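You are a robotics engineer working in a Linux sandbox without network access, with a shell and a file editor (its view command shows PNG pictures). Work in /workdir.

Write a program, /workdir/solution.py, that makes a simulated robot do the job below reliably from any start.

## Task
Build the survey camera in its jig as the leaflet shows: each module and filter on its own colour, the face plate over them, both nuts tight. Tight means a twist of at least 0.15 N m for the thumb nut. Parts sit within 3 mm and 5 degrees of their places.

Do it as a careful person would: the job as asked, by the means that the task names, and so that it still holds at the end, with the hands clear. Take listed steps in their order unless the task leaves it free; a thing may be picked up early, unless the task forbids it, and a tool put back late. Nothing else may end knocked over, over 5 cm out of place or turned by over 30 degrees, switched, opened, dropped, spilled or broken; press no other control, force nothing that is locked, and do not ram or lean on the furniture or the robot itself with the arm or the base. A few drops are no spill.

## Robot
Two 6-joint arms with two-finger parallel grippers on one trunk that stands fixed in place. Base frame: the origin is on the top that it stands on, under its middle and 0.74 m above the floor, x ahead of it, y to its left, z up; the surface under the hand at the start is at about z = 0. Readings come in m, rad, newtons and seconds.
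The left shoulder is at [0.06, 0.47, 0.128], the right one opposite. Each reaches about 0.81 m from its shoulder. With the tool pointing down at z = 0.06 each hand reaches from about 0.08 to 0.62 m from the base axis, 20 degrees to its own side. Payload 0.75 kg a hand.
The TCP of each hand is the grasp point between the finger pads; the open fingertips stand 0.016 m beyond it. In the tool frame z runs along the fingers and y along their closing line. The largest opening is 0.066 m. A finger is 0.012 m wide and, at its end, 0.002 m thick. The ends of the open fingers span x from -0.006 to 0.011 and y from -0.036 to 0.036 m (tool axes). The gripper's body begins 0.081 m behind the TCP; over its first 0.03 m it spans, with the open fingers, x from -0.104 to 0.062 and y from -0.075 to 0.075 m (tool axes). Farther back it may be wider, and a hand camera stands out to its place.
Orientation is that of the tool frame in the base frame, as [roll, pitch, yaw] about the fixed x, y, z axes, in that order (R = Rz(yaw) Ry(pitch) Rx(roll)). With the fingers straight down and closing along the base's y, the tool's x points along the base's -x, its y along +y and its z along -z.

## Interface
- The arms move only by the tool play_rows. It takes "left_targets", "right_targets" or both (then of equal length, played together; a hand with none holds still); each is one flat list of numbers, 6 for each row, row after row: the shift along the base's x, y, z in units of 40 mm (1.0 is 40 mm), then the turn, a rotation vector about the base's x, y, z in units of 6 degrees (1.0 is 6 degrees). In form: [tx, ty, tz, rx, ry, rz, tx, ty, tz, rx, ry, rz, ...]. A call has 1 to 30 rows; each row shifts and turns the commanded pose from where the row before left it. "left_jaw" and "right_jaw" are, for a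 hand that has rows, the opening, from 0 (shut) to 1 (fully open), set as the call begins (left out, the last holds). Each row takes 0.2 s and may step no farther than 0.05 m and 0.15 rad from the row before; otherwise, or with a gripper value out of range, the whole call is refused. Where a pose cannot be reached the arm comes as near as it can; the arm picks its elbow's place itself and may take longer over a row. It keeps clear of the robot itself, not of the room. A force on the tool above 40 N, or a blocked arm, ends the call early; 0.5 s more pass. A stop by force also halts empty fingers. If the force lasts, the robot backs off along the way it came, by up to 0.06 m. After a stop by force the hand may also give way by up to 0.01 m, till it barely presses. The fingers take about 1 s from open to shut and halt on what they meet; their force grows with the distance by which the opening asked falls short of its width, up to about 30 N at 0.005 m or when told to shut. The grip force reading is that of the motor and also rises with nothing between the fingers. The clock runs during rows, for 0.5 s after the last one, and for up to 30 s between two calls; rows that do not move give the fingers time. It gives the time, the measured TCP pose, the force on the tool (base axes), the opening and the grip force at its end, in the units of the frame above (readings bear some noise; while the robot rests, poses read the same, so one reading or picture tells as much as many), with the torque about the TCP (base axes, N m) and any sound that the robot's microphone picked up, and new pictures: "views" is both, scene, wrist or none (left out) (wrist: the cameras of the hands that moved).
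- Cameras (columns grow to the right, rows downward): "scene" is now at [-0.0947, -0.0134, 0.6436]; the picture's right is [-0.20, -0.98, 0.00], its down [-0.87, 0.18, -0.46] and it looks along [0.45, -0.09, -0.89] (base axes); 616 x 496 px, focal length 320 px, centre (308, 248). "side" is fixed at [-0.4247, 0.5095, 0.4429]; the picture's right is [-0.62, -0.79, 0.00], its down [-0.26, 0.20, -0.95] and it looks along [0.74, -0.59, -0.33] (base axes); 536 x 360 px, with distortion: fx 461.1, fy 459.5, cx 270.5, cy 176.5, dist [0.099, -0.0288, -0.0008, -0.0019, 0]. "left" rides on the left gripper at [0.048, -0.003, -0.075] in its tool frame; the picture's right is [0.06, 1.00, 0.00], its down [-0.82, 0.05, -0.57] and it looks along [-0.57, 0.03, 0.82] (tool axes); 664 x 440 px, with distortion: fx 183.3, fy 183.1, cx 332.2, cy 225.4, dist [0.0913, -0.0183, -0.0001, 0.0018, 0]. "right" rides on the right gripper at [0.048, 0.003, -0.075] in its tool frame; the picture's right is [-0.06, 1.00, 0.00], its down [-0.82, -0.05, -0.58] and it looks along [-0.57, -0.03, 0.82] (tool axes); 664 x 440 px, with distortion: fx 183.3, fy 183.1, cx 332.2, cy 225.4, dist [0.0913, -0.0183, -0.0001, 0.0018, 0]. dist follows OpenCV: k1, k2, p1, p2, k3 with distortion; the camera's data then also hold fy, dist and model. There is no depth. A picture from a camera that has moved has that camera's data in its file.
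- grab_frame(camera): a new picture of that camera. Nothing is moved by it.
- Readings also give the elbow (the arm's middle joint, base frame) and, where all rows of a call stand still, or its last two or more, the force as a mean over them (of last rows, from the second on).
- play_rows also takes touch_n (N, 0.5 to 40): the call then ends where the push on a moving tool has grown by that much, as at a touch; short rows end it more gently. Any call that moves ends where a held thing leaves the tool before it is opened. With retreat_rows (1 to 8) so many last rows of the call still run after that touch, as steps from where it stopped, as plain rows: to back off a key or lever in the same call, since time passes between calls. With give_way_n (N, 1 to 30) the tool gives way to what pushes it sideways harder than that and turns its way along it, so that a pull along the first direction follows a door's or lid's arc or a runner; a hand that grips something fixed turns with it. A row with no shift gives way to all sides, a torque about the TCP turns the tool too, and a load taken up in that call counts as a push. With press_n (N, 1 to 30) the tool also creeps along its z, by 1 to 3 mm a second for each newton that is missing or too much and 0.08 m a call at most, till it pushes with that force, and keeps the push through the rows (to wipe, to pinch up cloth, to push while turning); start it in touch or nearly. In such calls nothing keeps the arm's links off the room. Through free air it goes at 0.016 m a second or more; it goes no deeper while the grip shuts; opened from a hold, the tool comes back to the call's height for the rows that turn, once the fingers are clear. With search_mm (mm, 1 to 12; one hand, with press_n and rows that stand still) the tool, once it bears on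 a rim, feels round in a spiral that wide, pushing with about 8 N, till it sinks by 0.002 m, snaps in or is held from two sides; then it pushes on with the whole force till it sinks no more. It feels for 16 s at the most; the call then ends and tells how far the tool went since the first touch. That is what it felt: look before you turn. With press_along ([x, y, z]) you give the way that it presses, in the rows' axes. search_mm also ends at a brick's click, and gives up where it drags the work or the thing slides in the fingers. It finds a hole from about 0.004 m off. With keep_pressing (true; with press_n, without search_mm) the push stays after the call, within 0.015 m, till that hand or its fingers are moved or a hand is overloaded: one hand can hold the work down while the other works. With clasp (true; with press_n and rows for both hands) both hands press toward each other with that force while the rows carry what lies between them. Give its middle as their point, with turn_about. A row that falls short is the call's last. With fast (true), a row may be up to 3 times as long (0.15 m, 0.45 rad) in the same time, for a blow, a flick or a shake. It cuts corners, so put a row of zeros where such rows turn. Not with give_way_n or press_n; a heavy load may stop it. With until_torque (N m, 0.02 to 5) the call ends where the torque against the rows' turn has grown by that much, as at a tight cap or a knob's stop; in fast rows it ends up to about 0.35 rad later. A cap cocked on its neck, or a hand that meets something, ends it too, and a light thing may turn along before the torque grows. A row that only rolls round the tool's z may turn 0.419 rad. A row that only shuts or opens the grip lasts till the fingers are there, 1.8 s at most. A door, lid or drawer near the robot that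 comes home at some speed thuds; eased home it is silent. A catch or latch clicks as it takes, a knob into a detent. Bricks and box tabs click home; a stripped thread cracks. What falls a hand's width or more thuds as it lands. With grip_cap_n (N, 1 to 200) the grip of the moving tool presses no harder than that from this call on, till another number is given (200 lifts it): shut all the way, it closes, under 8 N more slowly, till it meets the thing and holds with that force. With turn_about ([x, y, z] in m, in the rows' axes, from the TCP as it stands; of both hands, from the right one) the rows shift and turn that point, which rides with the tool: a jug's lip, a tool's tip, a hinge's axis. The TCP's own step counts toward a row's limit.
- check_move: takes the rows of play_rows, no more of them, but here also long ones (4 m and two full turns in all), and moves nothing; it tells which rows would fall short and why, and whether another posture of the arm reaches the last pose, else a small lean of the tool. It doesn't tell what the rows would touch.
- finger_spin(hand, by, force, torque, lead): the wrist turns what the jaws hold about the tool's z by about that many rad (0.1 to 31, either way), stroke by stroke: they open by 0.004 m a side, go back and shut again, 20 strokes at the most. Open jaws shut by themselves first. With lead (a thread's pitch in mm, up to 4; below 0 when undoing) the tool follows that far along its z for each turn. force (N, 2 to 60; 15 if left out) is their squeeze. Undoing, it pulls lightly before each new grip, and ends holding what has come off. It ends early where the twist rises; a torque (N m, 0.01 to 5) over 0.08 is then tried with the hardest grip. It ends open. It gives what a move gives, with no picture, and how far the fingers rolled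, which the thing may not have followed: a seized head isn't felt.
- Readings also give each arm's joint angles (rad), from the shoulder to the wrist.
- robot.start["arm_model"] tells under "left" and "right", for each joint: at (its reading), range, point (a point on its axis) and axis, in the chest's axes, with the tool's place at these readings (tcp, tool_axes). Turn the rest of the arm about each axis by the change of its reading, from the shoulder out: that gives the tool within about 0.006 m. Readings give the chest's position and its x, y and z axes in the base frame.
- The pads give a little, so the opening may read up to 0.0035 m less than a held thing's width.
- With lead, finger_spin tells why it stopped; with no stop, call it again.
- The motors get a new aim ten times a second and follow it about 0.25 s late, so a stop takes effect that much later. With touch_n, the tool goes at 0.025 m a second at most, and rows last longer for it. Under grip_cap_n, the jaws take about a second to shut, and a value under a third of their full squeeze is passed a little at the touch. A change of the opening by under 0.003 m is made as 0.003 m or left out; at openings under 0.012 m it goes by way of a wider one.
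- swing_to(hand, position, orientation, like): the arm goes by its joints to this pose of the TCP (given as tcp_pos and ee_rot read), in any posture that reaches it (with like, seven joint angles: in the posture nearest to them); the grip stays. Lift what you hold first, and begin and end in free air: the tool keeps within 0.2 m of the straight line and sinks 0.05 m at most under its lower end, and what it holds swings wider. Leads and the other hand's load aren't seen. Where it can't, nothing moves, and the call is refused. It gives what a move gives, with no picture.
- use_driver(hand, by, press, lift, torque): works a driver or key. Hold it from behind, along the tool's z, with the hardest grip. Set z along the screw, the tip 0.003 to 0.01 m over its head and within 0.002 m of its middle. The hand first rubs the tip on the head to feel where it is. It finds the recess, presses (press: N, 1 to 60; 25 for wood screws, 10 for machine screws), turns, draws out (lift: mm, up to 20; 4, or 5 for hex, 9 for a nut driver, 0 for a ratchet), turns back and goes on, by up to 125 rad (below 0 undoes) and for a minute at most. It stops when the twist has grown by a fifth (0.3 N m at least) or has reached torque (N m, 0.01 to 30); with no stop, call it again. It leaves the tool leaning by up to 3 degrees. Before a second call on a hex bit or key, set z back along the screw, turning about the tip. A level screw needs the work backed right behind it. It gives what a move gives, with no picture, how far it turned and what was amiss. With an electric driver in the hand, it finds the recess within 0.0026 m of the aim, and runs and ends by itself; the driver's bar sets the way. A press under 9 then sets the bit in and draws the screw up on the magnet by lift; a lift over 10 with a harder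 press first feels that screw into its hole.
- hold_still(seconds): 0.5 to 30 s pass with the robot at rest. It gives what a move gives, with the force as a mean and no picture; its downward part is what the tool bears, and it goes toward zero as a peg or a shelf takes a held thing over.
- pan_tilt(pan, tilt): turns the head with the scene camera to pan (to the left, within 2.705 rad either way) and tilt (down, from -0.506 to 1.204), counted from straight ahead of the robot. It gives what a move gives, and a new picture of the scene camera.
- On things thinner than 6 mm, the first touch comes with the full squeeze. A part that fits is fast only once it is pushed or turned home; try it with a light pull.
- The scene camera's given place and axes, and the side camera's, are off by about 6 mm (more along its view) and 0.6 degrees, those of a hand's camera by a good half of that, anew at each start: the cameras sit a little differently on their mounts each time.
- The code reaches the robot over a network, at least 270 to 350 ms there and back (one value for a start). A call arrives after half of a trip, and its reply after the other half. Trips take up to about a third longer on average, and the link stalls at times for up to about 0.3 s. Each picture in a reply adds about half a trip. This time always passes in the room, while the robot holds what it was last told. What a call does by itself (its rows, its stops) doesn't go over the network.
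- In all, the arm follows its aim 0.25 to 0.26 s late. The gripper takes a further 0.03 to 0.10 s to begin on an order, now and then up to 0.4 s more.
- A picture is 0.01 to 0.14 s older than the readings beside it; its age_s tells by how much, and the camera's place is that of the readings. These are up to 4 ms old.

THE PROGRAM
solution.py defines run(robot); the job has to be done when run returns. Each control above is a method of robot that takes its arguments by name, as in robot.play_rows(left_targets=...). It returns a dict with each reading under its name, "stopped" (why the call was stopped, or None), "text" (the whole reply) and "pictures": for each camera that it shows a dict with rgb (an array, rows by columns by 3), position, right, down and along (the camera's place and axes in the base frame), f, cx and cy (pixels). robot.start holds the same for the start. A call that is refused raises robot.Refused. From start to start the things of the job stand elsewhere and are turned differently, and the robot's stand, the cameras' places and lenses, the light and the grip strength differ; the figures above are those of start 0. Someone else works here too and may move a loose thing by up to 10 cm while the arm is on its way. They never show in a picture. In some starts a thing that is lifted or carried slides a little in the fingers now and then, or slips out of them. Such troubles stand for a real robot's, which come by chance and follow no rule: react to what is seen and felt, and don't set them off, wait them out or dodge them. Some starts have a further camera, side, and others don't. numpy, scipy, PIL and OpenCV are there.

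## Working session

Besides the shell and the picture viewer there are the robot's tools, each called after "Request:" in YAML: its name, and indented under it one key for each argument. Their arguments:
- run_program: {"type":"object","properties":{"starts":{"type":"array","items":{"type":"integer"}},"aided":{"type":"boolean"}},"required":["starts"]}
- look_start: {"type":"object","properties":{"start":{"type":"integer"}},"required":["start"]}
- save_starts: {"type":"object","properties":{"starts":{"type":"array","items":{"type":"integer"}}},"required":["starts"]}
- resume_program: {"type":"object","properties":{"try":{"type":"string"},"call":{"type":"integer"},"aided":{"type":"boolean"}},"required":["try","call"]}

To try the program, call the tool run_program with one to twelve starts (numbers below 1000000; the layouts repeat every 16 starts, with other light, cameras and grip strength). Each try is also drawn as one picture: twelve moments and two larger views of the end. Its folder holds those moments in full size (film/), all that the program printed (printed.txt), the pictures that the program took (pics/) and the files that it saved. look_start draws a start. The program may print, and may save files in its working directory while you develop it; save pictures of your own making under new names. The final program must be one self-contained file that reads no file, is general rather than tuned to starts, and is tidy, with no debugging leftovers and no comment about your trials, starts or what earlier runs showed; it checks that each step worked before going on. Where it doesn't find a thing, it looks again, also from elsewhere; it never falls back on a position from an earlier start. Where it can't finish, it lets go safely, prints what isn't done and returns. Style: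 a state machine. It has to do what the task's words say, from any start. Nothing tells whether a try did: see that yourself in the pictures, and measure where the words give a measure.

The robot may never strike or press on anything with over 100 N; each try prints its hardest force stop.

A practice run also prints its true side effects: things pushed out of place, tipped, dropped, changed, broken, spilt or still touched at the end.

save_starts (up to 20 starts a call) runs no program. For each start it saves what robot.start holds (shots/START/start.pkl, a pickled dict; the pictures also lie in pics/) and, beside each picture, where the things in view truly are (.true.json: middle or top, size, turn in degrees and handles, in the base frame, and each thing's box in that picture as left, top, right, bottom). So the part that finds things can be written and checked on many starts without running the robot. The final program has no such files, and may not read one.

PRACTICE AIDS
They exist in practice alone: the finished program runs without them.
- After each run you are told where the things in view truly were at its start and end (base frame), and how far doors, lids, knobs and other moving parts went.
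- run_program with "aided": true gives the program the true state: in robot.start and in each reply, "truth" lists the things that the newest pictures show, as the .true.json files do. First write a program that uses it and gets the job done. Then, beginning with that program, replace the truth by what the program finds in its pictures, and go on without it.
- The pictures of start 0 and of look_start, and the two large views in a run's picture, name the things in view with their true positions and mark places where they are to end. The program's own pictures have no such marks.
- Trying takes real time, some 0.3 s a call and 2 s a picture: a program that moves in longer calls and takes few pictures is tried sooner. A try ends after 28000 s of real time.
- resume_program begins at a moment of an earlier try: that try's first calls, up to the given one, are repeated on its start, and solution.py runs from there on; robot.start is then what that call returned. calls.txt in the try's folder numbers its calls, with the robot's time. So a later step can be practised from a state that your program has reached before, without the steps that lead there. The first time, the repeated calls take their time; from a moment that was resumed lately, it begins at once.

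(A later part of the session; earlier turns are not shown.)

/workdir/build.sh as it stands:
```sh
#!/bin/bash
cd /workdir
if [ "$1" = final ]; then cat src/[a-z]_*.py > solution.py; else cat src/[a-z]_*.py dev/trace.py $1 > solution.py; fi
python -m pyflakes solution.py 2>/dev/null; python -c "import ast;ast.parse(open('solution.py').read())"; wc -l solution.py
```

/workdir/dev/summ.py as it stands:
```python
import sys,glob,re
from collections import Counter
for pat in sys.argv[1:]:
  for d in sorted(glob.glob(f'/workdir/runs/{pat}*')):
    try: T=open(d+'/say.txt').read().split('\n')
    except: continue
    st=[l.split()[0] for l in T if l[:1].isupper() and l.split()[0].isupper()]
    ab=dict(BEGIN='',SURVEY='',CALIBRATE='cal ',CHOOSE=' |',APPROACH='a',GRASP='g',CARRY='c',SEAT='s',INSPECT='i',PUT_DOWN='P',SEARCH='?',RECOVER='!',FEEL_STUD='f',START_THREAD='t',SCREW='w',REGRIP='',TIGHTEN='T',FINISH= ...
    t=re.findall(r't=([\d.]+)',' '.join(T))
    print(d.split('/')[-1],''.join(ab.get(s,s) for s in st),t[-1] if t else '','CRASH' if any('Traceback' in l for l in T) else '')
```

```bash
cd /workdir; python dev/summ.py 056; for d in runs/056*; do echo $d; awk '/^SEAT .* filter/{f=1} /^(INSPECT|BACK_OFF|GO_BACK|PUT_DOWN)/{if(f)print last " => " $1; f=0; last=""} f&&/offset/{s=$0; sub(/ *offset /,"",s); sub(/ held.*/,"",s); gsub(/ +/," ",s); if (s !~ /1[3-9]\.[0-9]? ?\]/) last=last " | " s} f&&/fit seat/{last="mod " $4 " " $5}' $d/say.txt; done
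```

```text
056_start104 cal  |agcs |agcsi |agcsi |agcsi |agcsGPeUPeagcsi |agcsbsi |agagcsbsi |agcsbsi |agcsbsbsi | DONE 869.3 
056_start108 cal  |agcsi |agcs |agcsi |agcsi |agcsbsi |agcsGPeUPeagcsi |agcsbsi |agcsbsbsi |agcsbsi | DONE 829.0 
056_start124 cal  |agcsi |agcsi |agcsi |a?eagcs |agcsbsbsi |agcsi |agcsbsi |agcsGPeUPeagcsi |agcsi | DONE 790.5 
056_start134 cal  |agcsbsi |agcsi |agcs |agcsi |agcsi |agcsi |agcsbsi |agcsGPeUPeagcsi |agcsbsi | DONE 765.7 
056_start92 cal  |agcsi |agcs |agcsi |agcsi |agcsbsbsi |agcsGPeUPeagcsi |agcsbsi |agcsbsi |agcsi | DONE 766.5 
056_start95 cal  |agcs |agcsi |agcsi |agcsi |agcsGPeUPeagcsi |agcsbsi |agcsbsi |agcsbsi |agcsbsbsi | DONE 823.5 
runs/056_start104
mod 0.11 3 => GO_BACK
mod 0.92 33 | [ 1.2 -1.1 12.4] lean 0.4 | [-1.4 0.5 12.3] lean 0.5 => BACK_OFF
mod 0.85 28 | [ 0.7 -0.7 1.7] lean 0.3 | [ 0.1 -0.5 0.5] lean 0.3 => INSPECT
mod 0.00 0 | [-0.9 1.4 12.9] lean 0.9 => BACK_OFF
mod 1.00 14 | [ 0.5 -1.4 6.3] lean 3.1 | [-1. 0.9 1.2] lean 0.8 => INSPECT
mod 0.94 34 | [ 1.2 1.5 12.1] lean 1.5 => BACK_OFF
mod 0.87 27 | [-1.8 -1.3 4. ] lean 0.9 | [-1.4 -0.6 1.2] lean 0.4 => INSPECT
mod 0.96 45 | [-2.8 0.6 20.6] lean 0.3 | [-0.8 0.5 12.6] lean 0.5 => BACK_OFF
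mod 0.96 53 | [-1.2 1. 12.8] lean 3.5 => BACK_OFF
mod 0.92 78 | [ 0.1 -0.4 3.4] lean 0.1 | [-0.7 0.7 0.2] lean 0.2 => INSPECT
runs/056_start108
mod 1.00 38 | [-1.7 -0.6 11.9] lean 3.7 => BACK_OFF
mod 0.77 20 | [-0.2 0.2 7.4] lean 0.5 | [-1.7 -0.7 0.8] lean 0.4 => INSPECT
mod 0.20 11 => GO_BACK
mod 0.81 22 | [-0.9 0.2 11.1] lean 3.2 => BACK_OFF
mod 0.78 31 | [0.5 0.2 6.3] lean 0.5 | [ 0. 0.2 -0.4] lean 0.4 => INSPECT
mod 0.93 43 => BACK_OFF
mod 0.91 62 | [ 1.8 -0.3 12.8] lean 1.6 => BACK_OFF
mod 0.87 73 | [-1.2 0.1 12.8] lean 0.7 | [ 0.4 -0.3 3.9] lean 0.4 | [ 1.5 -0.9 0.5] lean 0.4 => INSPECT
mod 0.88 30 | [ 1.3 0.3 12.4] lean 0.7 | [-0.5 -0.5 9.8] lean 3.1 => BACK_OFF
mod 0.98 40 | [ 1.5 -0.4 1.9] lean 0.8 | [ 0.6 -0.6 0.1] lean 0.3 => INSPECT
runs/056_start124
mod 0.87 34 | [-1.1 -0.8 11.8] lean 2.5 => BACK_OFF
mod 0.96 43 | [-0.1 -1. 11.6] lean 3.7 => BACK_OFF
mod 1.00 31 | [0.5 0.8 2.9] lean 0.1 | [0.3 0.5 0.4] lean 0.2 => INSPECT
mod 0.88 35 | [0.3 0.2 7.1] lean 1.1 | [ 0.9 -0.2 -0.2] lean 0.4 => INSPECT
mod 0.64 28 | [-0.1 -1.7 11.7] lean 1.2 => BACK_OFF
mod 0.78 31 | [-0.6 -0.4 6.2] lean 0.6 | [-1.5 -0.2 -0.2] lean 0.8 => INSPECT
mod 0.20 11 => GO_BACK
mod 0.95 40 | [-0.1 0.2 4.8] lean 1.8 | [-0.8 0.6 0.7] lean 0.6 => INSPECT
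runs/056_start134
mod 0.93 28 | [ 0.1 -0.7 7.4] lean 0.4 | [-0. -0.7 0.9] lean 0.3 => INSPECT
mod 0.88 60 | [ 0.8 -0.7 4.3] lean 3.0 | [0.2 0.6 0.1] lean 0.2 => INSPECT
mod 0.59 22 | [-0.6 0.3 10.8] lean 0.9 => BACK_OFF
mod 0.50 17 | [-0.3 0.1 3.4] lean 0.3 | [ 0.2 0.4 -2.3] lean 0.3 => INSPECT
mod 0.26 12 => GO_BACK
mod 0.93 37 | [-0. 0. 12.1] lean 0.6 | [ 1.8 1.8 10.5] lean 2.5 => BACK_OFF
mod 0.81 22 | [-0.2 0.3 5.1] lean 0.3 | [ 0.6 0.7 -1.4] lean 0.6 => INSPECT
runs/056_start92
mod 0.94 34 | [-2.1 -1.8 11.9] lean 0.5 => BACK_OFF
mod 1.00 16 | [-0.9 -0.9 11.6] lean 0.9 => BACK_OFF
mod 1.00 18 | [-0.1 0. 6.2] lean 0.3 | [ 1.1 1.1 -0.4] lean 0.1 => INSPECT
mod 0.38 11 => GO_BACK
mod 0.94 29 | [-0.2 -2.1 12.2] lean 0.9 => BACK_OFF
mod 0.86 30 | [ 0.4 -0.7 5.7] lean 5.8 | [ 0.5 -1.2 0. ] lean 0.2 => INSPECT
mod 0.98 45 | [ 1.5 -0.3 12.7] lean 0.4 => BACK_OFF
mod 0.95 55 | [-0.3 -0.5 5.7] lean 0.2 | [ 0.7 -1.2 0.1] lean 0.3 => INSPECT
mod 0.80 16 | [-0.2 0.2 7. ] lean 0.2 | [-0.7 0.5 -0.3] lean 0.3 => INSPECT
runs/056_start95
mod 0.30 13 => GO_BACK
mod 0.89 54 | [-0.5 -0. 11.6] lean 0.4 | [-2.2 -1. 12.6] lean 1.0 => BACK_OFF
mod 0.79 54 | [-0.4 -0.5 5.2] lean 0.4 | [-1.4 0.1 2.2] lean 0.2 => INSPECT
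mod 0.88 30 | [-0.1 1. 11.7] lean 0.5 => BACK_OFF
mod 0.90 36 | [-0.4 1.1 8.8] lean 1.3 | [ 0. 1.1 -0.5] lean 0.7 => INSPECT
mod 0.88 37 | [ 3.4 -1.7 9.3] lean 2.2 => BACK_OFF
mod 0.75 33 | [-0.9 -0.2 8.8] lean 4.2 | [ 0.1 -0.6 0.6] lean 1.3 => INSPECT
mod 0.92 35 | [ 0.8 -0.3 12.2] lean 0.9 => BACK_OFF
mod 0.80 16 | [ 1.1 -1.2 10.6] lean 4.0 => BACK_OFF
mod 1.00 14 | [ 0.6 -0.4 6.8] lean 0.2 | [ 0.8 -1.1 0.6] lean 0.3 => INSPECT
```

```bash
cd /workdir && rm -rf dev/src_056_backup && cp -r src dev/src_056_backup && ./build.sh
```

```text
2042 solution.py
```

Request:
run_program:
  starts: [138,139,140,141,142,143,144,145,146,147,148,150]
  aided: true

```text
start 138: the program ran to its end; ended at 1007 s after 456 calls; force stops 0; side effects: none; picture: runs/057_start138/film.png
truly, at the start (base frame, m): blue camera module middle [0.3, 0.259, 0.02], turned -95.0 degrees; blue lens filter middle [0.186, 0.109, 0.009], turned -63.0 degrees; green camera module middle [0.45, 0.226, 0.02], turned -87.0 degrees; green lens filter middle [0.321, -0.048, 0.009], turned -144.0 degrees; red camera module middle [0.435, 0.122, 0.02], turned -4.0 degrees; red lens filter middle [0.1, -0.052, 0.009], turned 82.0 degrees; purple camera module middle [0.424, 0.454, 0.02], turned -165.0 degrees; purple lens filter middle [0.074, -0.182, 0.009], turned -10.0 degrees; face plate middle [0.392, -0.272, 0.013], turned -116.0 degrees; thumb nut middle [0.026, 0.314, 0.011], turned 121.0 degrees; thumb nut middle [0.236, 0.265, 0.011], turned -95.0 degrees; camera housing middle [0.288, 0.07, 0.032], turned -90.0 degrees; leaflet middle [0.613, -0.038, 0.133], turned -97.0 degrees
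truly, at the end (base frame, m): blue camera module middle [0.314, 0.095, 0.036], turned -91.0 degrees; blue lens filter middle [0.313, 0.095, 0.052], turned 147.0 degrees; green camera module middle [0.313, 0.045, 0.036], turned -90.0 degrees; green lens filter middle [0.312, 0.044, 0.052], turned -114.0 degrees; red camera module middle [0.264, 0.095, 0.036], turned 179.0 degrees; red lens filter middle [0.264, 0.096, 0.052], turned 141.0 degrees; purple camera module middle [0.263, 0.045, 0.036], turned -1.0 degrees; purple lens filter middle [0.263, 0.045, 0.052], turned 140.0 degrees; face plate middle [0.288, 0.07, 0.058], turned -91.0 degrees; thumb nut middle [0.289, 0.138, 0.06], turned -40.0 degrees; thumb nut middle [0.287, 0.002, 0.06], turned 2.0 degrees; tablet computer middle [0.663, -0.45, 0.004], turned -86.0 degrees; torch middle [0.663, 0.59, 0.022], turned -94.0 degrees; camera housing middle [0.288, 0.07, 0.032], turned -91.0 degrees
The survey camera is built and both nuts are tight.
visits to trouble states: {'back_off': 1, 'put_down': 1}

start 139: the program ran to its end; ended at 957 s after 439 calls; force stops 0; side effects: none; picture: runs/057_start139/film.png
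truly, at the start (base frame, m): blue camera module middle [0.225, 0.234, 0.02], turned 21.0 degrees; blue lens filter middle [0.329, 0.022, 0.009], turned -63.0 degrees; green camera module middle [0.352, 0.365, 0.02], turned -71.0 degrees; green lens filter middle [0.106, -0.139, 0.009], turned 101.0 degrees; red camera module middle [0.317, 0.135, 0.02], turned -67.0 degrees; red lens filter middle [0.125, 0.009, 0.009], turned -58.0 degrees; purple camera module middle [0.173, 0.23, 0.02], turned 93.0 degrees; purple lens filter middle [0.375, -0.146, 0.009], turned -82.0 degrees; face plate middle [0.226, -0.197, 0.013], turned 91.0 degrees; thumb nut middle [0.354, 0.264, 0.011], turned 97.0 degrees; thumb nut middle [0.044, 0.256, 0.011], turned -12.0 degrees; tablet computer middle [0.613, -0.5, 0.004], turned -86.0 degrees; torch middle [0.613, 0.54, 0.022], turned -94.0 degrees
truly, at the end (base frame, m): blue camera module middle [0.263, 0.045, 0.036], turned -1.0 degrees; blue lens filter middle [0.263, 0.045, 0.052], turned 146.0 degrees; green camera module middle [0.263, -0.005, 0.036], turned 179.0 degrees; green lens filter middle [0.263, -0.004, 0.052], turned 11.0 degrees; red camera module middle [0.214, 0.045, 0.036], turned -91.0 degrees; red lens filter middle [0.214, 0.045, 0.052], turned 10.0 degrees; purple camera module middle [0.213, -0.005, 0.036], turned 0.0 degrees; purple lens filter middle [0.213, -0.005, 0.052], turned -82.0 degrees; face plate middle [0.238, 0.02, 0.058], turned 89.0 degrees; thumb nut middle [0.239, 0.088, 0.06], turned -7.0 degrees; thumb nut middle [0.237, -0.048, 0.06], turned -86.0 degrees; torch middle [0.613, 0.54, 0.022], turned -94.0 degrees; tablet computer middle [0.613, -0.5, 0.004], turned -86.0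 degrees
The survey camera is built and both nuts are tight.
visits to trouble states: {'put_down': 1}

start 140: the program ran to its end; ended at 1057 s after 472 calls; force stops 0; side effects: none; picture: runs/057_start140/film.png
truly, at the start (base frame, m): blue camera module middle [0.126, 0.145, 0.02], turned 153.0 degrees; blue lens filter middle [0.375, -0.151, 0.009], turned -45.0 degrees; green camera module middle [0.196, 0.208, 0.02], turned 45.0 degrees; green lens filter middle [0.214, -0.19, 0.009], turned -114.0 degrees; red camera module middle [0.272, 0.34, 0.02], turned 47.0 degrees; red lens filter middle [0.301, 0.168, 0.009], turned 36.0 degrees; purple camera module middle [0.026, 0.214, 0.02], turned -50.0 degrees; purple lens filter middle [0.316, -0.109, 0.009], turned 9.0 degrees; face plate middle [0.315, -0.357, 0.013], turned -120.0 degrees; thumb nut middle [0.348, 0.446, 0.011], turned 167.0 degrees; thumb nut middle [0.408, 0.368, 0.011], turned 86.0 degrees; tablet computer middle [0.663, -0.5, 0.004], turned -86.0 degrees; leaflet middle [0.596, 0.099, 0.133], turned -73.0 degrees; camera housing middle [0.288, 0.02, 0.032], turned -90.0 degrees
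truly, at the end (base frame, m): blue camera module middle [0.314, 0.045, 0.036], turned -91.0 degrees; blue lens filter middle [0.314, 0.045, 0.052], turned 46.0 degrees; green camera module middle [0.313, -0.005, 0.036], turned 89.0 degrees; green lens filter middle [0.313, -0.005, 0.052], turned 36.0 degrees; red camera module middle [0.263, 0.046, 0.036], turned 180.0 degrees; red lens filter middle [0.264, 0.046, 0.052], turned 97.0 degrees; purple camera module middle [0.263, -0.004, 0.036], turned -1.0 degrees; purple lens filter middle [0.263, -0.004, 0.052], turned 130.0 degrees; face plate middle [0.288, 0.021, 0.058], turned -91.0 degrees; thumb nut middle [0.289, 0.088, 0.06], turned -120.0 degrees; thumb nut middle [0.287, -0.048, 0.06], turned 89.0 degrees; torch middle [0.663, 0.54, 0.022], turned -94.0 degrees; tablet computer middle [0.663, -0.5, 0.004], turned -86.0 degrees
The survey camera is built and both nuts are tight.
visits to trouble states: {'back_off': 1, 'put_down': 1}

start 141: the program ran to its end; ended at 1109 s after 503 calls; force stops 0; side effects: none; picture: runs/057_start141/film.png
truly, at the start (base frame, m): blue camera module middle [0.293, 0.197, 0.02], turned 65.0 degrees; blue lens filter middle [0.169, 0.035, 0.009], turned -119.0 degrees; green camera module middle [0.389, 0.065, 0.02], turned -144.0 degrees; green lens filter middle [0.261, -0.222, 0.009], turned -10.0 degrees; red camera module middle [0.288, 0.311, 0.02], turned 29.0 degrees; red lens filter middle [0.267, -0.136, 0.009], turned -144.0 degrees; purple camera module middle [0.149, 0.299, 0.02], turned 50.0 degrees; purple lens filter middle [0.197, -0.09, 0.009], turned -132.0 degrees; face plate middle [0.377, -0.376, 0.013],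 turned 48.0 degrees; thumb nut middle [0.181, 0.103, 0.011], turned 70.0 degrees; thumb nut middle [0.139, 0.15, 0.011], turned 149.0 degrees; camera housing middle [0.288, 0.02, 0.032], turned -90.0 degrees; leaflet middle [0.577, 0.069, 0.133], turned -94.0 degrees
truly, at the end (base frame, m): blue camera module middle [0.313, 0.045, 0.036], turned 179.0 degrees; blue lens filter middle [0.313, 0.045, 0.052], turned 0.0 degrees; green camera module middle [0.312, -0.005, 0.036], turned -91.0 degrees; green lens filter middle [0.312, -0.005, 0.052], turned 138.0 degrees; red camera module middle [0.264, 0.046, 0.036], turned 179.0 degrees; red lens filter middle [0.264, 0.046, 0.052], turned 36.0 degrees; purple camera module middle [0.263, -0.004, 0.036], turned -1.0 degrees; purple lens filter middle [0.263, -0.004, 0.052], turned -14.0 degrees; face plate middle [0.288, 0.021, 0.058], turned 89.0 degrees; thumb nut middle [0.287, -0.048, 0.06], turned 179.0 degrees; thumb nut middle [0.289, 0.088, 0.06], turned -68.0 degrees; torch middle [0.663, 0.54, 0.022], turned -94.0 degrees; tablet computer middle [0.663, -0.5, 0.004], turned -86.0 degrees
The survey camera is built and both nuts are tight.
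visits to trouble states: {'search': 1, 'back_off': 2, 'put_down': 1}

start 142: the program ran to its end; ended at 1078 s after 504 calls; force stops 0; side effects: none; picture: runs/057_start142/film.png
truly, at the start (base frame, m): blue camera module middle [0.35, 0.368, 0.02], turned -69.0 degrees; blue lens filter middle [0.37, -0.329, 0.009], turned -42.0 degrees; green camera module middle [0.395, -0.036, 0.02], turned 77.0 degrees; green lens filter middle [0.345, -0.186, 0.009], turned 19.0 degrees; red camera module middle [0.3, 0.251, 0.02], turned -172.0 degrees; red lens filter middle [0.375, 0.169, 0.009], turned -94.0 degrees; purple camera module middle [0.302, 0.191, 0.02], turned -115.0 degrees; purple lens filter middle [0.183, -0.039, 0.009], turned -124.0 degrees; face plate middle [0.185, -0.242, 0.013], turned 114.0 degrees; thumb nut middle [0.109, 0.178, 0.011], turned 35.0 degrees; thumb nut middle [0.209, 0.415, 0.011], turned 27.0 degrees; tablet computer middle [0.663, -0.45, 0.004], turned -86.0 degrees; camera housing middle [0.288, 0.07, 0.032], turned -90.0 degrees; power bank middle [0.663, -0.77, 0.008], turned -94.0 degrees
truly, at the end (base frame, m): blue camera module middle [0.314, 0.095, 0.036], turned -90.0 degrees; blue lens filter middle [0.314, 0.095, 0.052], turned -105.0 degrees; green camera module middle [0.313, 0.045, 0.036], turned 89.0 degrees; green lens filter middle [0.313, 0.045, 0.052], turned 17.0 degrees; red camera module middle [0.264, 0.095, 0.036], turned 90.0 degrees; red lens filter middle [0.263, 0.095, 0.052], turned -124.0 degrees; purple camera module middle [0.262, 0.045, 0.036], turned -91.0 degrees; purple lens filter middle [0.262, 0.046, 0.052], turned 57.0 degrees; face plate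 middle [0.288, 0.07, 0.058], turned 89.0 degrees; thumb nut middle [0.287, 0.002, 0.06], turned -160.0 degrees; thumb nut middle [0.289, 0.138, 0.06], turned 104.0 degrees; torch middle [0.663, 0.59, 0.022], turned -94.0 degrees; tablet computer middle [0.663, -0.45, 0.004], turned -86.0 degrees; camera housing middle [0.288, 0.07, 0.032], turned -91.0 degrees
The survey camera is built and both nuts are tight.
visits to trouble states: {'back_off': 1, 'put_down': 1}

start 143: the program ran to its end; ended at 995 s after 446 calls; force stops 0; side effects: none; picture: runs/057_start143/film.png
truly, at the start (base frame, m): blue camera module middle [0.47, 0.179, 0.02], turned 166.0 degrees; blue lens filter middle [0.082, -0.147, 0.009], turned 8.0 degrees; green camera module middle [0.417, 0.013, 0.02], turned -176.0 degrees; green lens filter middle [0.398, 0.101, 0.009], turned -167.0 degrees; red camera module middle [0.443, 0.378, 0.02], turned 86.0 degrees; red lens filter middle [0.297, 0.197, 0.009], turned -175.0 degrees; purple camera module middle [0.307, 0.288, 0.02], turned -161.0 degrees; purple lens filter middle [0.205, -0.011, 0.009], turned 86.0 degrees; face plate middle [0.296, -0.344, 0.013], turned 176.0 degrees; thumb nut middle [0.24, 0.3, 0.011], turned -39.0 degrees; thumb nut middle [0.113, 0.065, 0.011], turned -5.0 degrees; camera housing middle [0.288, 0.02, 0.032], turned -90.0 degrees; leaflet middle [0.634, 0.097, 0.133], turned -99.0 degrees
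truly, at the end (base frame, m): blue camera module middle [0.313, 0.045, 0.036], turned -90.0 degrees; blue lens filter middle [0.313, 0.046, 0.052], turned 100.0 degrees; green camera module middle [0.313, -0.005, 0.036], turned 179.0 degrees; green lens filter middle [0.313, -0.005, 0.052], turned -77.0 degrees; red camera module middle [0.263, 0.046, 0.036], turned 179.0 degrees; red lens filter middle [0.263, 0.046, 0.052], turned 95.0 degrees; purple camera module middle [0.263, -0.004, 0.036], turned 179.0 degrees; purple lens filter middle [0.263, -0.004, 0.052], turned 113.0 degrees; face plate middle [0.288, 0.021, 0.058], turned -91.0 degrees; thumb nut middle [0.289, 0.088, 0.06], turned 67.0 degrees; thumb nut middle [0.287, -0.048, 0.06], turned 166.0 degrees; torch middle [0.663, 0.54, 0.022], turned -94.0 degrees; tablet computer middle [0.663, -0.5, 0.004], turned -86.0 degrees
The survey camera is built and both nuts are tight.
visits to trouble states: {'search': 1}

start 144: the program ran to its end; ended at 986 s after 454 calls; force stops 0; side effects: none; picture: runs/057_start144/film.png
truly, at the start (base frame, m): blue camera module middle [0.323, 0.182, 0.02], turned -180.0 degrees; blue lens filter middle [0.164, -0.367, 0.009], turned 87.0 degrees; green camera module middle [0.38, 0.078, 0.02], turned 115.0 degrees; green lens filter middle [0.39, -0.016, 0.009], turned 14.0 degrees; red camera module middle [0.4, 0.196, 0.02], turned -83.0 degrees; red lens filter middle [0.222, -0.235, 0.009], turned -7.0 degrees; purple camera module middle [0.301, 0.337, 0.02], turned 11.0 degrees; purple lens filter middle [0.394, -0.323, 0.009], turned 44.0 degrees; face plate middle [0.329, -0.47, 0.013], turned 75.0 degrees; thumb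 nut middle [0.134, 0.025, 0.011], turned -76.0 degrees; thumb nut middle [0.236, 0.261, 0.011], turned -54.0 degrees; camera housing middle [0.288, -0.08, 0.032], turned -90.0 degrees; leaflet middle [0.567, -0.019, 0.133], turned -88.0 degrees
truly, at the end (base frame, m): blue camera module middle [0.314, -0.054, 0.036], turned -90.0 degrees; blue lens filter middle [0.314, -0.054, 0.052], turned 56.0 degrees; green camera module middle [0.313, -0.104, 0.036], turned 0.0 degrees; green lens filter middle [0.314, -0.104, 0.052], turned -14.0 degrees; red camera module middle [0.264, -0.054, 0.036], turned -90.0 degrees; red lens filter middle [0.264, -0.054, 0.052], turned 172.0 degrees; purple camera module middle [0.263, -0.104, 0.036], turned 180.0 degrees; purple lens filter middle [0.264, -0.104, 0.052], turned 13.0 degrees; face plate middle [0.288, -0.079, 0.058], turned 90.0 degrees; thumb nut middle [0.288, -0.148, 0.06], turned 25.0 degrees; thumb nut middle [0.288, -0.012, 0.06], turned 56.0 degrees; torch middle [0.663, 0.44, 0.022], turned -94.0 degrees; camera housing middle [0.288, -0.08, 0.032], turned -90.0 degrees; tablet computer middle [0.663, -0.6, 0.004], turned -86.0 degrees
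The survey camera is built and both nuts are tight.
visits to trouble states: {}

start 145: the program ran to its end; ended at 1080 s after 493 calls; force stops 0; side effects: none; picture: runs/057_start145/film.png
truly, at the start (base frame, m): blue camera module middle [0.282, 0.289, 0.02], turned -112.0 degrees; blue lens filter middle [0.182, -0.06, 0.009], turned -144.0 degrees; green camera module middle [0.436, 0.458, 0.02], turned 170.0 degrees; green lens filter middle [0.342, -0.006, 0.009], turned 97.0 degrees; red camera module middle [0.286, 0.539, 0.02], turned 32.0 degrees; red lens filter middle [0.387, 0.077, 0.009], turned 31.0 degrees; purple camera module middle [0.443, 0.302, 0.02], turned -71.0 degrees; purple lens filter middle [0.28, -0.009, 0.009], turned -164.0 degrees; face plate middle [0.186, -0.289, 0.013], turned -124.0 degrees; thumb nut middle [0.33, 0.357, 0.011], turned -5.0 degrees; thumb nut middle [0.075, 0.11, 0.011], turned 58.0 degrees; tablet computer middle [0.663, -0.4, 0.004], turned -86.0 degrees; camera housing middle [0.288, 0.12, 0.032], turned -90.0 degrees; power bank middle [0.663, -0.72, 0.008], turned -94.0 degrees
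truly, at the end (base frame, m): blue camera module middle [0.314, 0.145, 0.036], turned -1.0 degrees; blue lens filter middle [0.314, 0.145, 0.052], turned -18.0 degrees; green camera module middle [0.313, 0.095, 0.036], turned 89.0 degrees; green lens filter middle [0.313, 0.095, 0.052], turned 97.0 degrees; red camera module middle [0.264, 0.145, 0.036], turned -1.0 degrees; red lens filter middle [0.264, 0.146, 0.052], turned 31.0 degrees; purple camera module middle [0.263, 0.095, 0.036], turned 89.0 degrees; purple lens filter middle [0.263, 0.096, 0.052], turned 135.0 degrees; face plate middle [0.288, 0.12, 0.058], turned 89.0 degrees; thumb nut middle [0.289, 0.188, 0.06], turned -39.0 degrees; thumb nut middle [0.287, 0.052, 0.06], turned 164.0 degrees; camera housing middle [0.288, 0.12, 0.032], turned -91.0 degrees; tablet computer middle [0.663, -0.4, 0.004], turned -86.0 degrees
The survey camera is built and both nuts are tight.
visits to trouble states: {'back_off': 1, 'search': 1}

start 146: the program ran to its end; ended at 1070 s after 482 calls; force stops 0; side effects: none; picture: runs/057_start146/film.png
truly, at the start (base frame, m): blue camera module middle [0.389, -0.177, 0.02], turned -180.0 degrees; blue lens filter middle [0.087, -0.054, 0.009], turned -117.0 degrees; green camera module middle [0.443, -0.028, 0.02], turned 53.0 degrees; green lens filter middle [0.375, -0.083, 0.009], turned 19.0 degrees; red camera module middle [0.146, 0.199, 0.02], turned 179.0 degrees; red lens filter middle [0.296, 0.109, 0.009], turned 138.0 degrees; purple camera module middle [0.102, 0.296, 0.02], turned 86.0 degrees; purple lens filter middle [0.286, -0.323, 0.009], turned -177.0 degrees; face plate middle [0.359, -0.431, 0.013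], turned 175.0 degrees; thumb nut middle [0.455, 0.182, 0.011], turned 117.0 degrees; thumb nut middle [0.391, 0.194, 0.011], turned 36.0 degrees; camera housing middle [0.288, -0.08, 0.032], turned -90.0 degrees; leaflet middle [0.653, -0.136, 0.133], turned -90.0 degrees
truly, at the end (base frame, m): blue camera module middle [0.313, -0.056, 0.036], turned 179.0 degrees; blue lens filter middle [0.313, -0.056, 0.052], turned -58.0 degrees; green camera module middle [0.312, -0.106, 0.036], turned -1.0 degrees; green lens filter middle [0.312, -0.106, 0.052], turned -12.0 degrees; red camera module middle [0.264, -0.055, 0.036], turned -1.0 degrees; red lens filter middle [0.264, -0.056, 0.052], turned -12.0 degrees; purple camera module middle [0.263, -0.105, 0.036], turned -90.0 degrees; purple lens filter middle [0.263, -0.105, 0.052], turned 153.0 degrees; face plate middle [0.288, -0.08, 0.058], turned -91.0 degrees; thumb nut middle [0.287, -0.148, 0.06], turned -172.0 degrees; thumb nut middle [0.289, -0.012, 0.06], turned 137.0 degrees; torch middle [0.663, 0.44, 0.022], turned -94.0 degrees; camera housing middle [0.288, -0.08, 0.032], turned -91.0 degrees; tablet computer middle [0.663, -0.6, 0.004], turned -86.0 degrees
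The survey camera is built and both nuts are tight.
visits to trouble states: {'back_off': 1, 'put_down': 1}

start 147: the program ran to its end; ended at 1066 s after 490 calls; force stops 0; side effects: none; picture: runs/057_start147/film.png
truly, at the start (base frame, m): blue camera module middle [0.321, 0.125, 0.02], turned 97.0 degrees; blue lens filter middle [0.177, -0.217, 0.009], turned -143.0 degrees; green camera module middle [0.148, 0.2, 0.02], turned 159.0 degrees; green lens filter middle [0.292, -0.401, 0.009], turned 71.0 degrees; red camera module middle [0.177, 0.303, 0.02], turned -96.0 degrees; red lens filter middle [0.056, -0.242, 0.009], turned -126.0 degrees; purple camera module middle [0.441, 0.027, 0.02], turned -62.0 degrees; purple lens filter middle [0.15, 0.052, 0.009], turned -58.0 degrees; face plate middle [0.417, -0.094, 0.013], turned -96.0 degrees; thumb nut middle [0.389, 0.296, 0.011], turned 85.0 degrees; thumb nut middle [0.121, 0.106, 0.011], turned 131.0 degrees; camera housing middle [0.288, -0.08, 0.032], turned -90.0 degrees; torch middle [0.663, 0.44, 0.022], turned -94.0 degrees; leaflet middle [0.66, -0.125, 0.133], turned -95.0 degrees
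truly, at the end (base frame, m): blue camera module middle [0.313, -0.055, 0.036], turned 90.0 degrees; blue lens filter middle [0.313, -0.055, 0.052], turned 158.0 degrees; green camera module middle [0.312, -0.105, 0.036], turned -91.0 degrees; green lens filter middle [0.312, -0.105, 0.052], turned -110.0 degrees; red camera module middle [0.264, -0.055, 0.036], turned 89.0 degrees; red lens filter middle [0.264, -0.055, 0.052], turned -8.0 degrees; purple camera module middle [0.263, -0.104, 0.036], turned -91.0 degrees; purple lens filter middle [0.263, -0.104, 0.052], turned 30.0 degrees; face plate middle [0.288, -0.079, 0.058], turned -91.0 degrees; thumb nut middle [0.289, -0.012, 0.06], turned -175.0 degrees; thumb nut middle [0.287, -0.148, 0.06], turned 55.0 degrees; torch middle [0.663, 0.44, 0.022], turned -94.0 degrees; camera housing middle [0.288, -0.08, 0.032], turned -91.0 degrees
The survey camera is built and both nuts are tight.
visits to trouble states: {'back_off': 3, 'put_down': 1}

start 148: the program ran to its end; ended at 1023 s after 490 calls; force stops 0; side effects: none; picture: runs/057_start148/film.png
truly, at the start (base frame, m): blue camera module middle [0.136, 0.086, 0.02], turned -6.0 degrees; blue lens filter middle [0.402, -0.002, 0.009], turned 34.0 degrees; green camera module middle [0.237, 0.265, 0.02], turned -104.0 degrees; green lens filter middle [0.458, -0.156, 0.009], turned 167.0 degrees; red camera module middle [0.321, 0.255, 0.02], turned 106.0 degrees; red lens filter middle [0.441, 0.071, 0.009], turned -166.0 degrees; purple camera module middle [0.233, 0.421, 0.02], turned -101.0 degrees; purple lens filter middle [0.311, -0.143, 0.009], turned 89.0 degrees; face plate middle [0.253, -0.362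, 0.013], turned 11.0 degrees; thumb nut middle [0.285, 0.202, 0.011], turned 61.0 degrees; thumb nut middle [0.158, 0.188, 0.011], turned 167.0 degrees; tablet computer middle [0.663, -0.5, 0.004], turned -86.0 degrees; torch middle [0.663, 0.54, 0.022], turned -94.0 degrees
truly, at the end (base frame, m): blue camera module middle [0.313, 0.045, 0.036], turned -1.0 degrees; blue lens filter middle [0.314, 0.046, 0.052], turned 124.0 degrees; green camera module middle [0.313, -0.005, 0.036], turned -91.0 degrees; green lens filter middle [0.313, -0.005, 0.052], turned -14.0 degrees; red camera module middle [0.264, 0.046, 0.036], turned -1.0 degrees; red lens filter middle [0.264, 0.046, 0.052], turned 164.0 degrees; purple lens filter middle [0.263, -0.004, 0.052], turned -151.0 degrees; face plate middle [0.288, 0.02, 0.058], turned 89.0 degrees; thumb nut middle [0.289, 0.088, 0.06], turned -160.0 degrees; thumb nut middle [0.287, -0.048, 0.06], turned -91.0 degrees; torch middle [0.663, 0.54, 0.022], turned -94.0 degrees; tablet computer middle [0.663, -0.5, 0.004], turned -86.0 degrees
The survey camera is built and both nuts are tight.
visits to trouble states: {'back_off': 2, 'put_down': 1}

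start 150: the program ran to its end; ended at 1055 s after 463 calls; force stops 0; side effects: none; picture: runs/057_start150/film.png
truly, at the start (base frame, m): blue camera module middle [0.486, 0.225, 0.02], turned 162.0 degrees; blue lens filter middle [0.368, -0.097, 0.009], turned -158.0 degrees; green camera module middle [0.355, 0.137, 0.02], turned 52.0 degrees; green lens filter middle [0.305, -0.22, 0.009], turned -17.0 degrees; red camera module middle [0.38, 0.303, 0.02], turned -179.0 degrees; red lens filter middle [0.417, 0.053, 0.009], turned -30.0 degrees; purple camera module middle [0.145, 0.163, 0.02], turned -171.0 degrees; purple lens filter middle [0.255, -0.121, 0.009], turned -148.0 degrees; face plate middle [0.175, -0.318, 0.013], turned -37.0 degrees; thumb nut middle [0.278, 0.199, 0.011], turned 100.0 degrees; thumb nut middle [0.193, 0.371, 0.011], turned 164.0 degrees; tablet computer middle [0.663, -0.5, 0.004], turned -86.0 degrees; torch middle [0.663, 0.54, 0.022], turned -94.0 degrees; leaflet middle [0.637, -0.119, 0.133], turned -99.0 degrees
truly, at the end (base frame, m): blue camera module middle [0.313, 0.045, 0.036], turned -90.0 degrees; blue lens filter middle [0.312, 0.046, 0.052], turned 171.0 degrees; green camera module middle [0.313, -0.005, 0.036], turned 90.0 degrees; green lens filter middle [0.313, -0.004, 0.052], turned -77.0 degrees; red camera module middle [0.262, 0.045, 0.036], turned -91.0 degrees; red lens filter middle [0.262, 0.045, 0.052], turned -151.0 degrees; purple camera module middle [0.262, -0.004, 0.036], turned 90.0 degrees; purple lens filter middle [0.262, -0.004, 0.052], turned -178.0 degrees; face plate middle [0.288, 0.02, 0.058], turned -90.0 degrees; thumb nut middle [0.287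, -0.048, 0.06], turned -175.0 degrees; thumb nut middle [0.288, 0.088, 0.06], turned -92.0 degrees; torch middle [0.663, 0.54, 0.022], turned -94.0 degrees; tablet computer middle [0.663, -0.5, 0.004], turned -86.0 degrees
The survey camera is built and both nuts are tight.
visits to trouble states: {'search': 1, 'back_off': 2, 'put_down': 2}
```

```bash
cd /workdir && ls && python dev/summ.py 057 2>&1 | tail -60; python dev/nuts.py 057 2>&1 | tail -40
```

```text
__pycache__
build.sh
dev
pics
runs
shots
solution.py
src
start0
view
057_start138 cal  |agcsi |agcsi |agcsi |agcsi |agcsi |agcsbsi |agcsi |agcsi |agcsi |agctwwwwwwT |agcPagctwwwwwwTT | DONE 1001.9 
057_start139 cal  |agcsi |agcsi |agcsi |agcsi |agcsi |agcsi |agcsi |agcsi |agcsi |agcPagctwwwwwwTT |agctwwwwwwT | DONE 952.1 
057_start140 cal  |agcsi |agcsi |agcsi |agcsi |agcsi |agcsi |agcsi |agcsbsi |agcsi |agcPagctwwwwwwT |agctwwwwwwTT | DONE 1052.1 
057_start141 cal  |agcsi |aga?eagcsi |agcsi |agcsi |agcsi |agcsi |agcsbsi |agcsbsi |agcsi |agcPagctwwwwwwTTT |agctwwwwwwTT | DONE 1104.0 
057_start142 cal  |agcsi |agcsi |agcsi |agcsbsi |agcsi |agcsi |agcsi |agcsi |agcsi |agctwwwwwwTT |agcPagctwwwwwwTTTT | DONE 1072.2 
057_start143 cal  |agcsi |agcsi |agcsi |agcsi |agcsi |agcsi |agcsi |aga?eagcsi |agcsi |agctwwwwwwT |agctwwwwwwTT | DONE 989.4 
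057_start144 cal  |agcsi |agcsi |agcsi |agcsi |agagcsi |agcsi |agcsi |agcsi |agcsi |agctwwwwwwTT |agctwwwwwwTTT | DONE 980.5 
057_start145 cal  |agcsi |agcsbsi |agcsi |agcsi |agcsi |agagcsi |agcsi |aga?eagcsi |agcsi |agctwwwwwwT |agctwwwwwwTTT | DONE 1074.2 
057_start146 cal  |agcsi |agcsi |agagcsbsi |agcsi |agcsi |agcsi |agcsi |agcsi |agcsi |agcPagctwwwwwwTT |agctwwwwwwT | DONE 1064.5 
057_start147 cal  |agcsbsi |agcsi |agcsbsi |agcsbsi |agcsi |agcsi |agcsi |agcsi |agcsi |agcPagagctwwwwwwT |agctwwwwwwTT | DONE 1060.3 
057_start148 cal  |agcsi |agcsi |agcsi |agcsi |agcsi |agcsi |agcsi |agcsbsbsi |agcsi |agcPagctwwwwwwTTT |agctwwwwwwTT | DONE 1017.7 
057_start150 cal  |agcsi |agcsi |agcsi |a?eagcsbsi |agcsi |agcsi |agcsi |agcsbsi |agcsi |agcPagctwwwwwwT |agcPagctwwwwwwT | DONE 1049.8 
057_start138 past [154, 29] turned 38.3 pulls [0.3] | past [155, 22, 26] turned 38.3 pulls [0.22, 0.3]
057_start139 past [162, 30, 32] turned 38.8 pulls [0.28, 0.28] | past [157, 29] turned 38.5 pulls [0.29]
057_start140 past [74] turned 39.1 pulls [0.28] | past [155, 24, 28] turned 38.3 pulls [0.25, 0.3]
057_start141 past [157, 14, 23, 27] turned 38.5 pulls [0.19, 0.26, 0.29] | past [157, 21, 27] turned 38.3 pulls [0.27, 0.3]
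057_start142 past [159, 16, 27] turned 38.4 pulls [0.21, 0.29] | past [153, 27, 28, 30, 31] turned 39.5 pulls [0.27, 0.16, 0.24, 0.24]
057_start143 past [152, 24] turned 38.2 pulls [0.31] | past [158, 26, 29] turned 38.3 pulls [0.24, 0.31]
057_start144 past [154, 21, 27] turned 38.4 pulls [0.22, 0.29] | past [155, 42, 45, 47] turned 39.2 pulls [0.28, 0.27, 0.32]
057_start145 past [157, 24] turned 38.2 pulls [0.28] | past [157, 23, 26, 28] turned 38.8 pulls [0.24, 0.19, 0.26]
057_start146 past [155, 20, 27] turned 38.4 pulls [0.24, 0.29] | past [152, 24] turned 38.5 pulls [0.29]
057_start147 past [154, 21] turned 38.3 pulls [0.29] | past [154, 21, 25] turned 38.4 pulls [0.25, 0.28]
057_start148 past [154, 15, 22, 30] turned 38.6 pulls [0.24, 0.28, 0.29] | past [153, 22, 26] turned 38.5 pulls [0.24, 0.29]
057_start150 past [155, 26] turned 38.4 pulls [0.32] | past [156, 27] turned 38.4 pulls [0.28]
```

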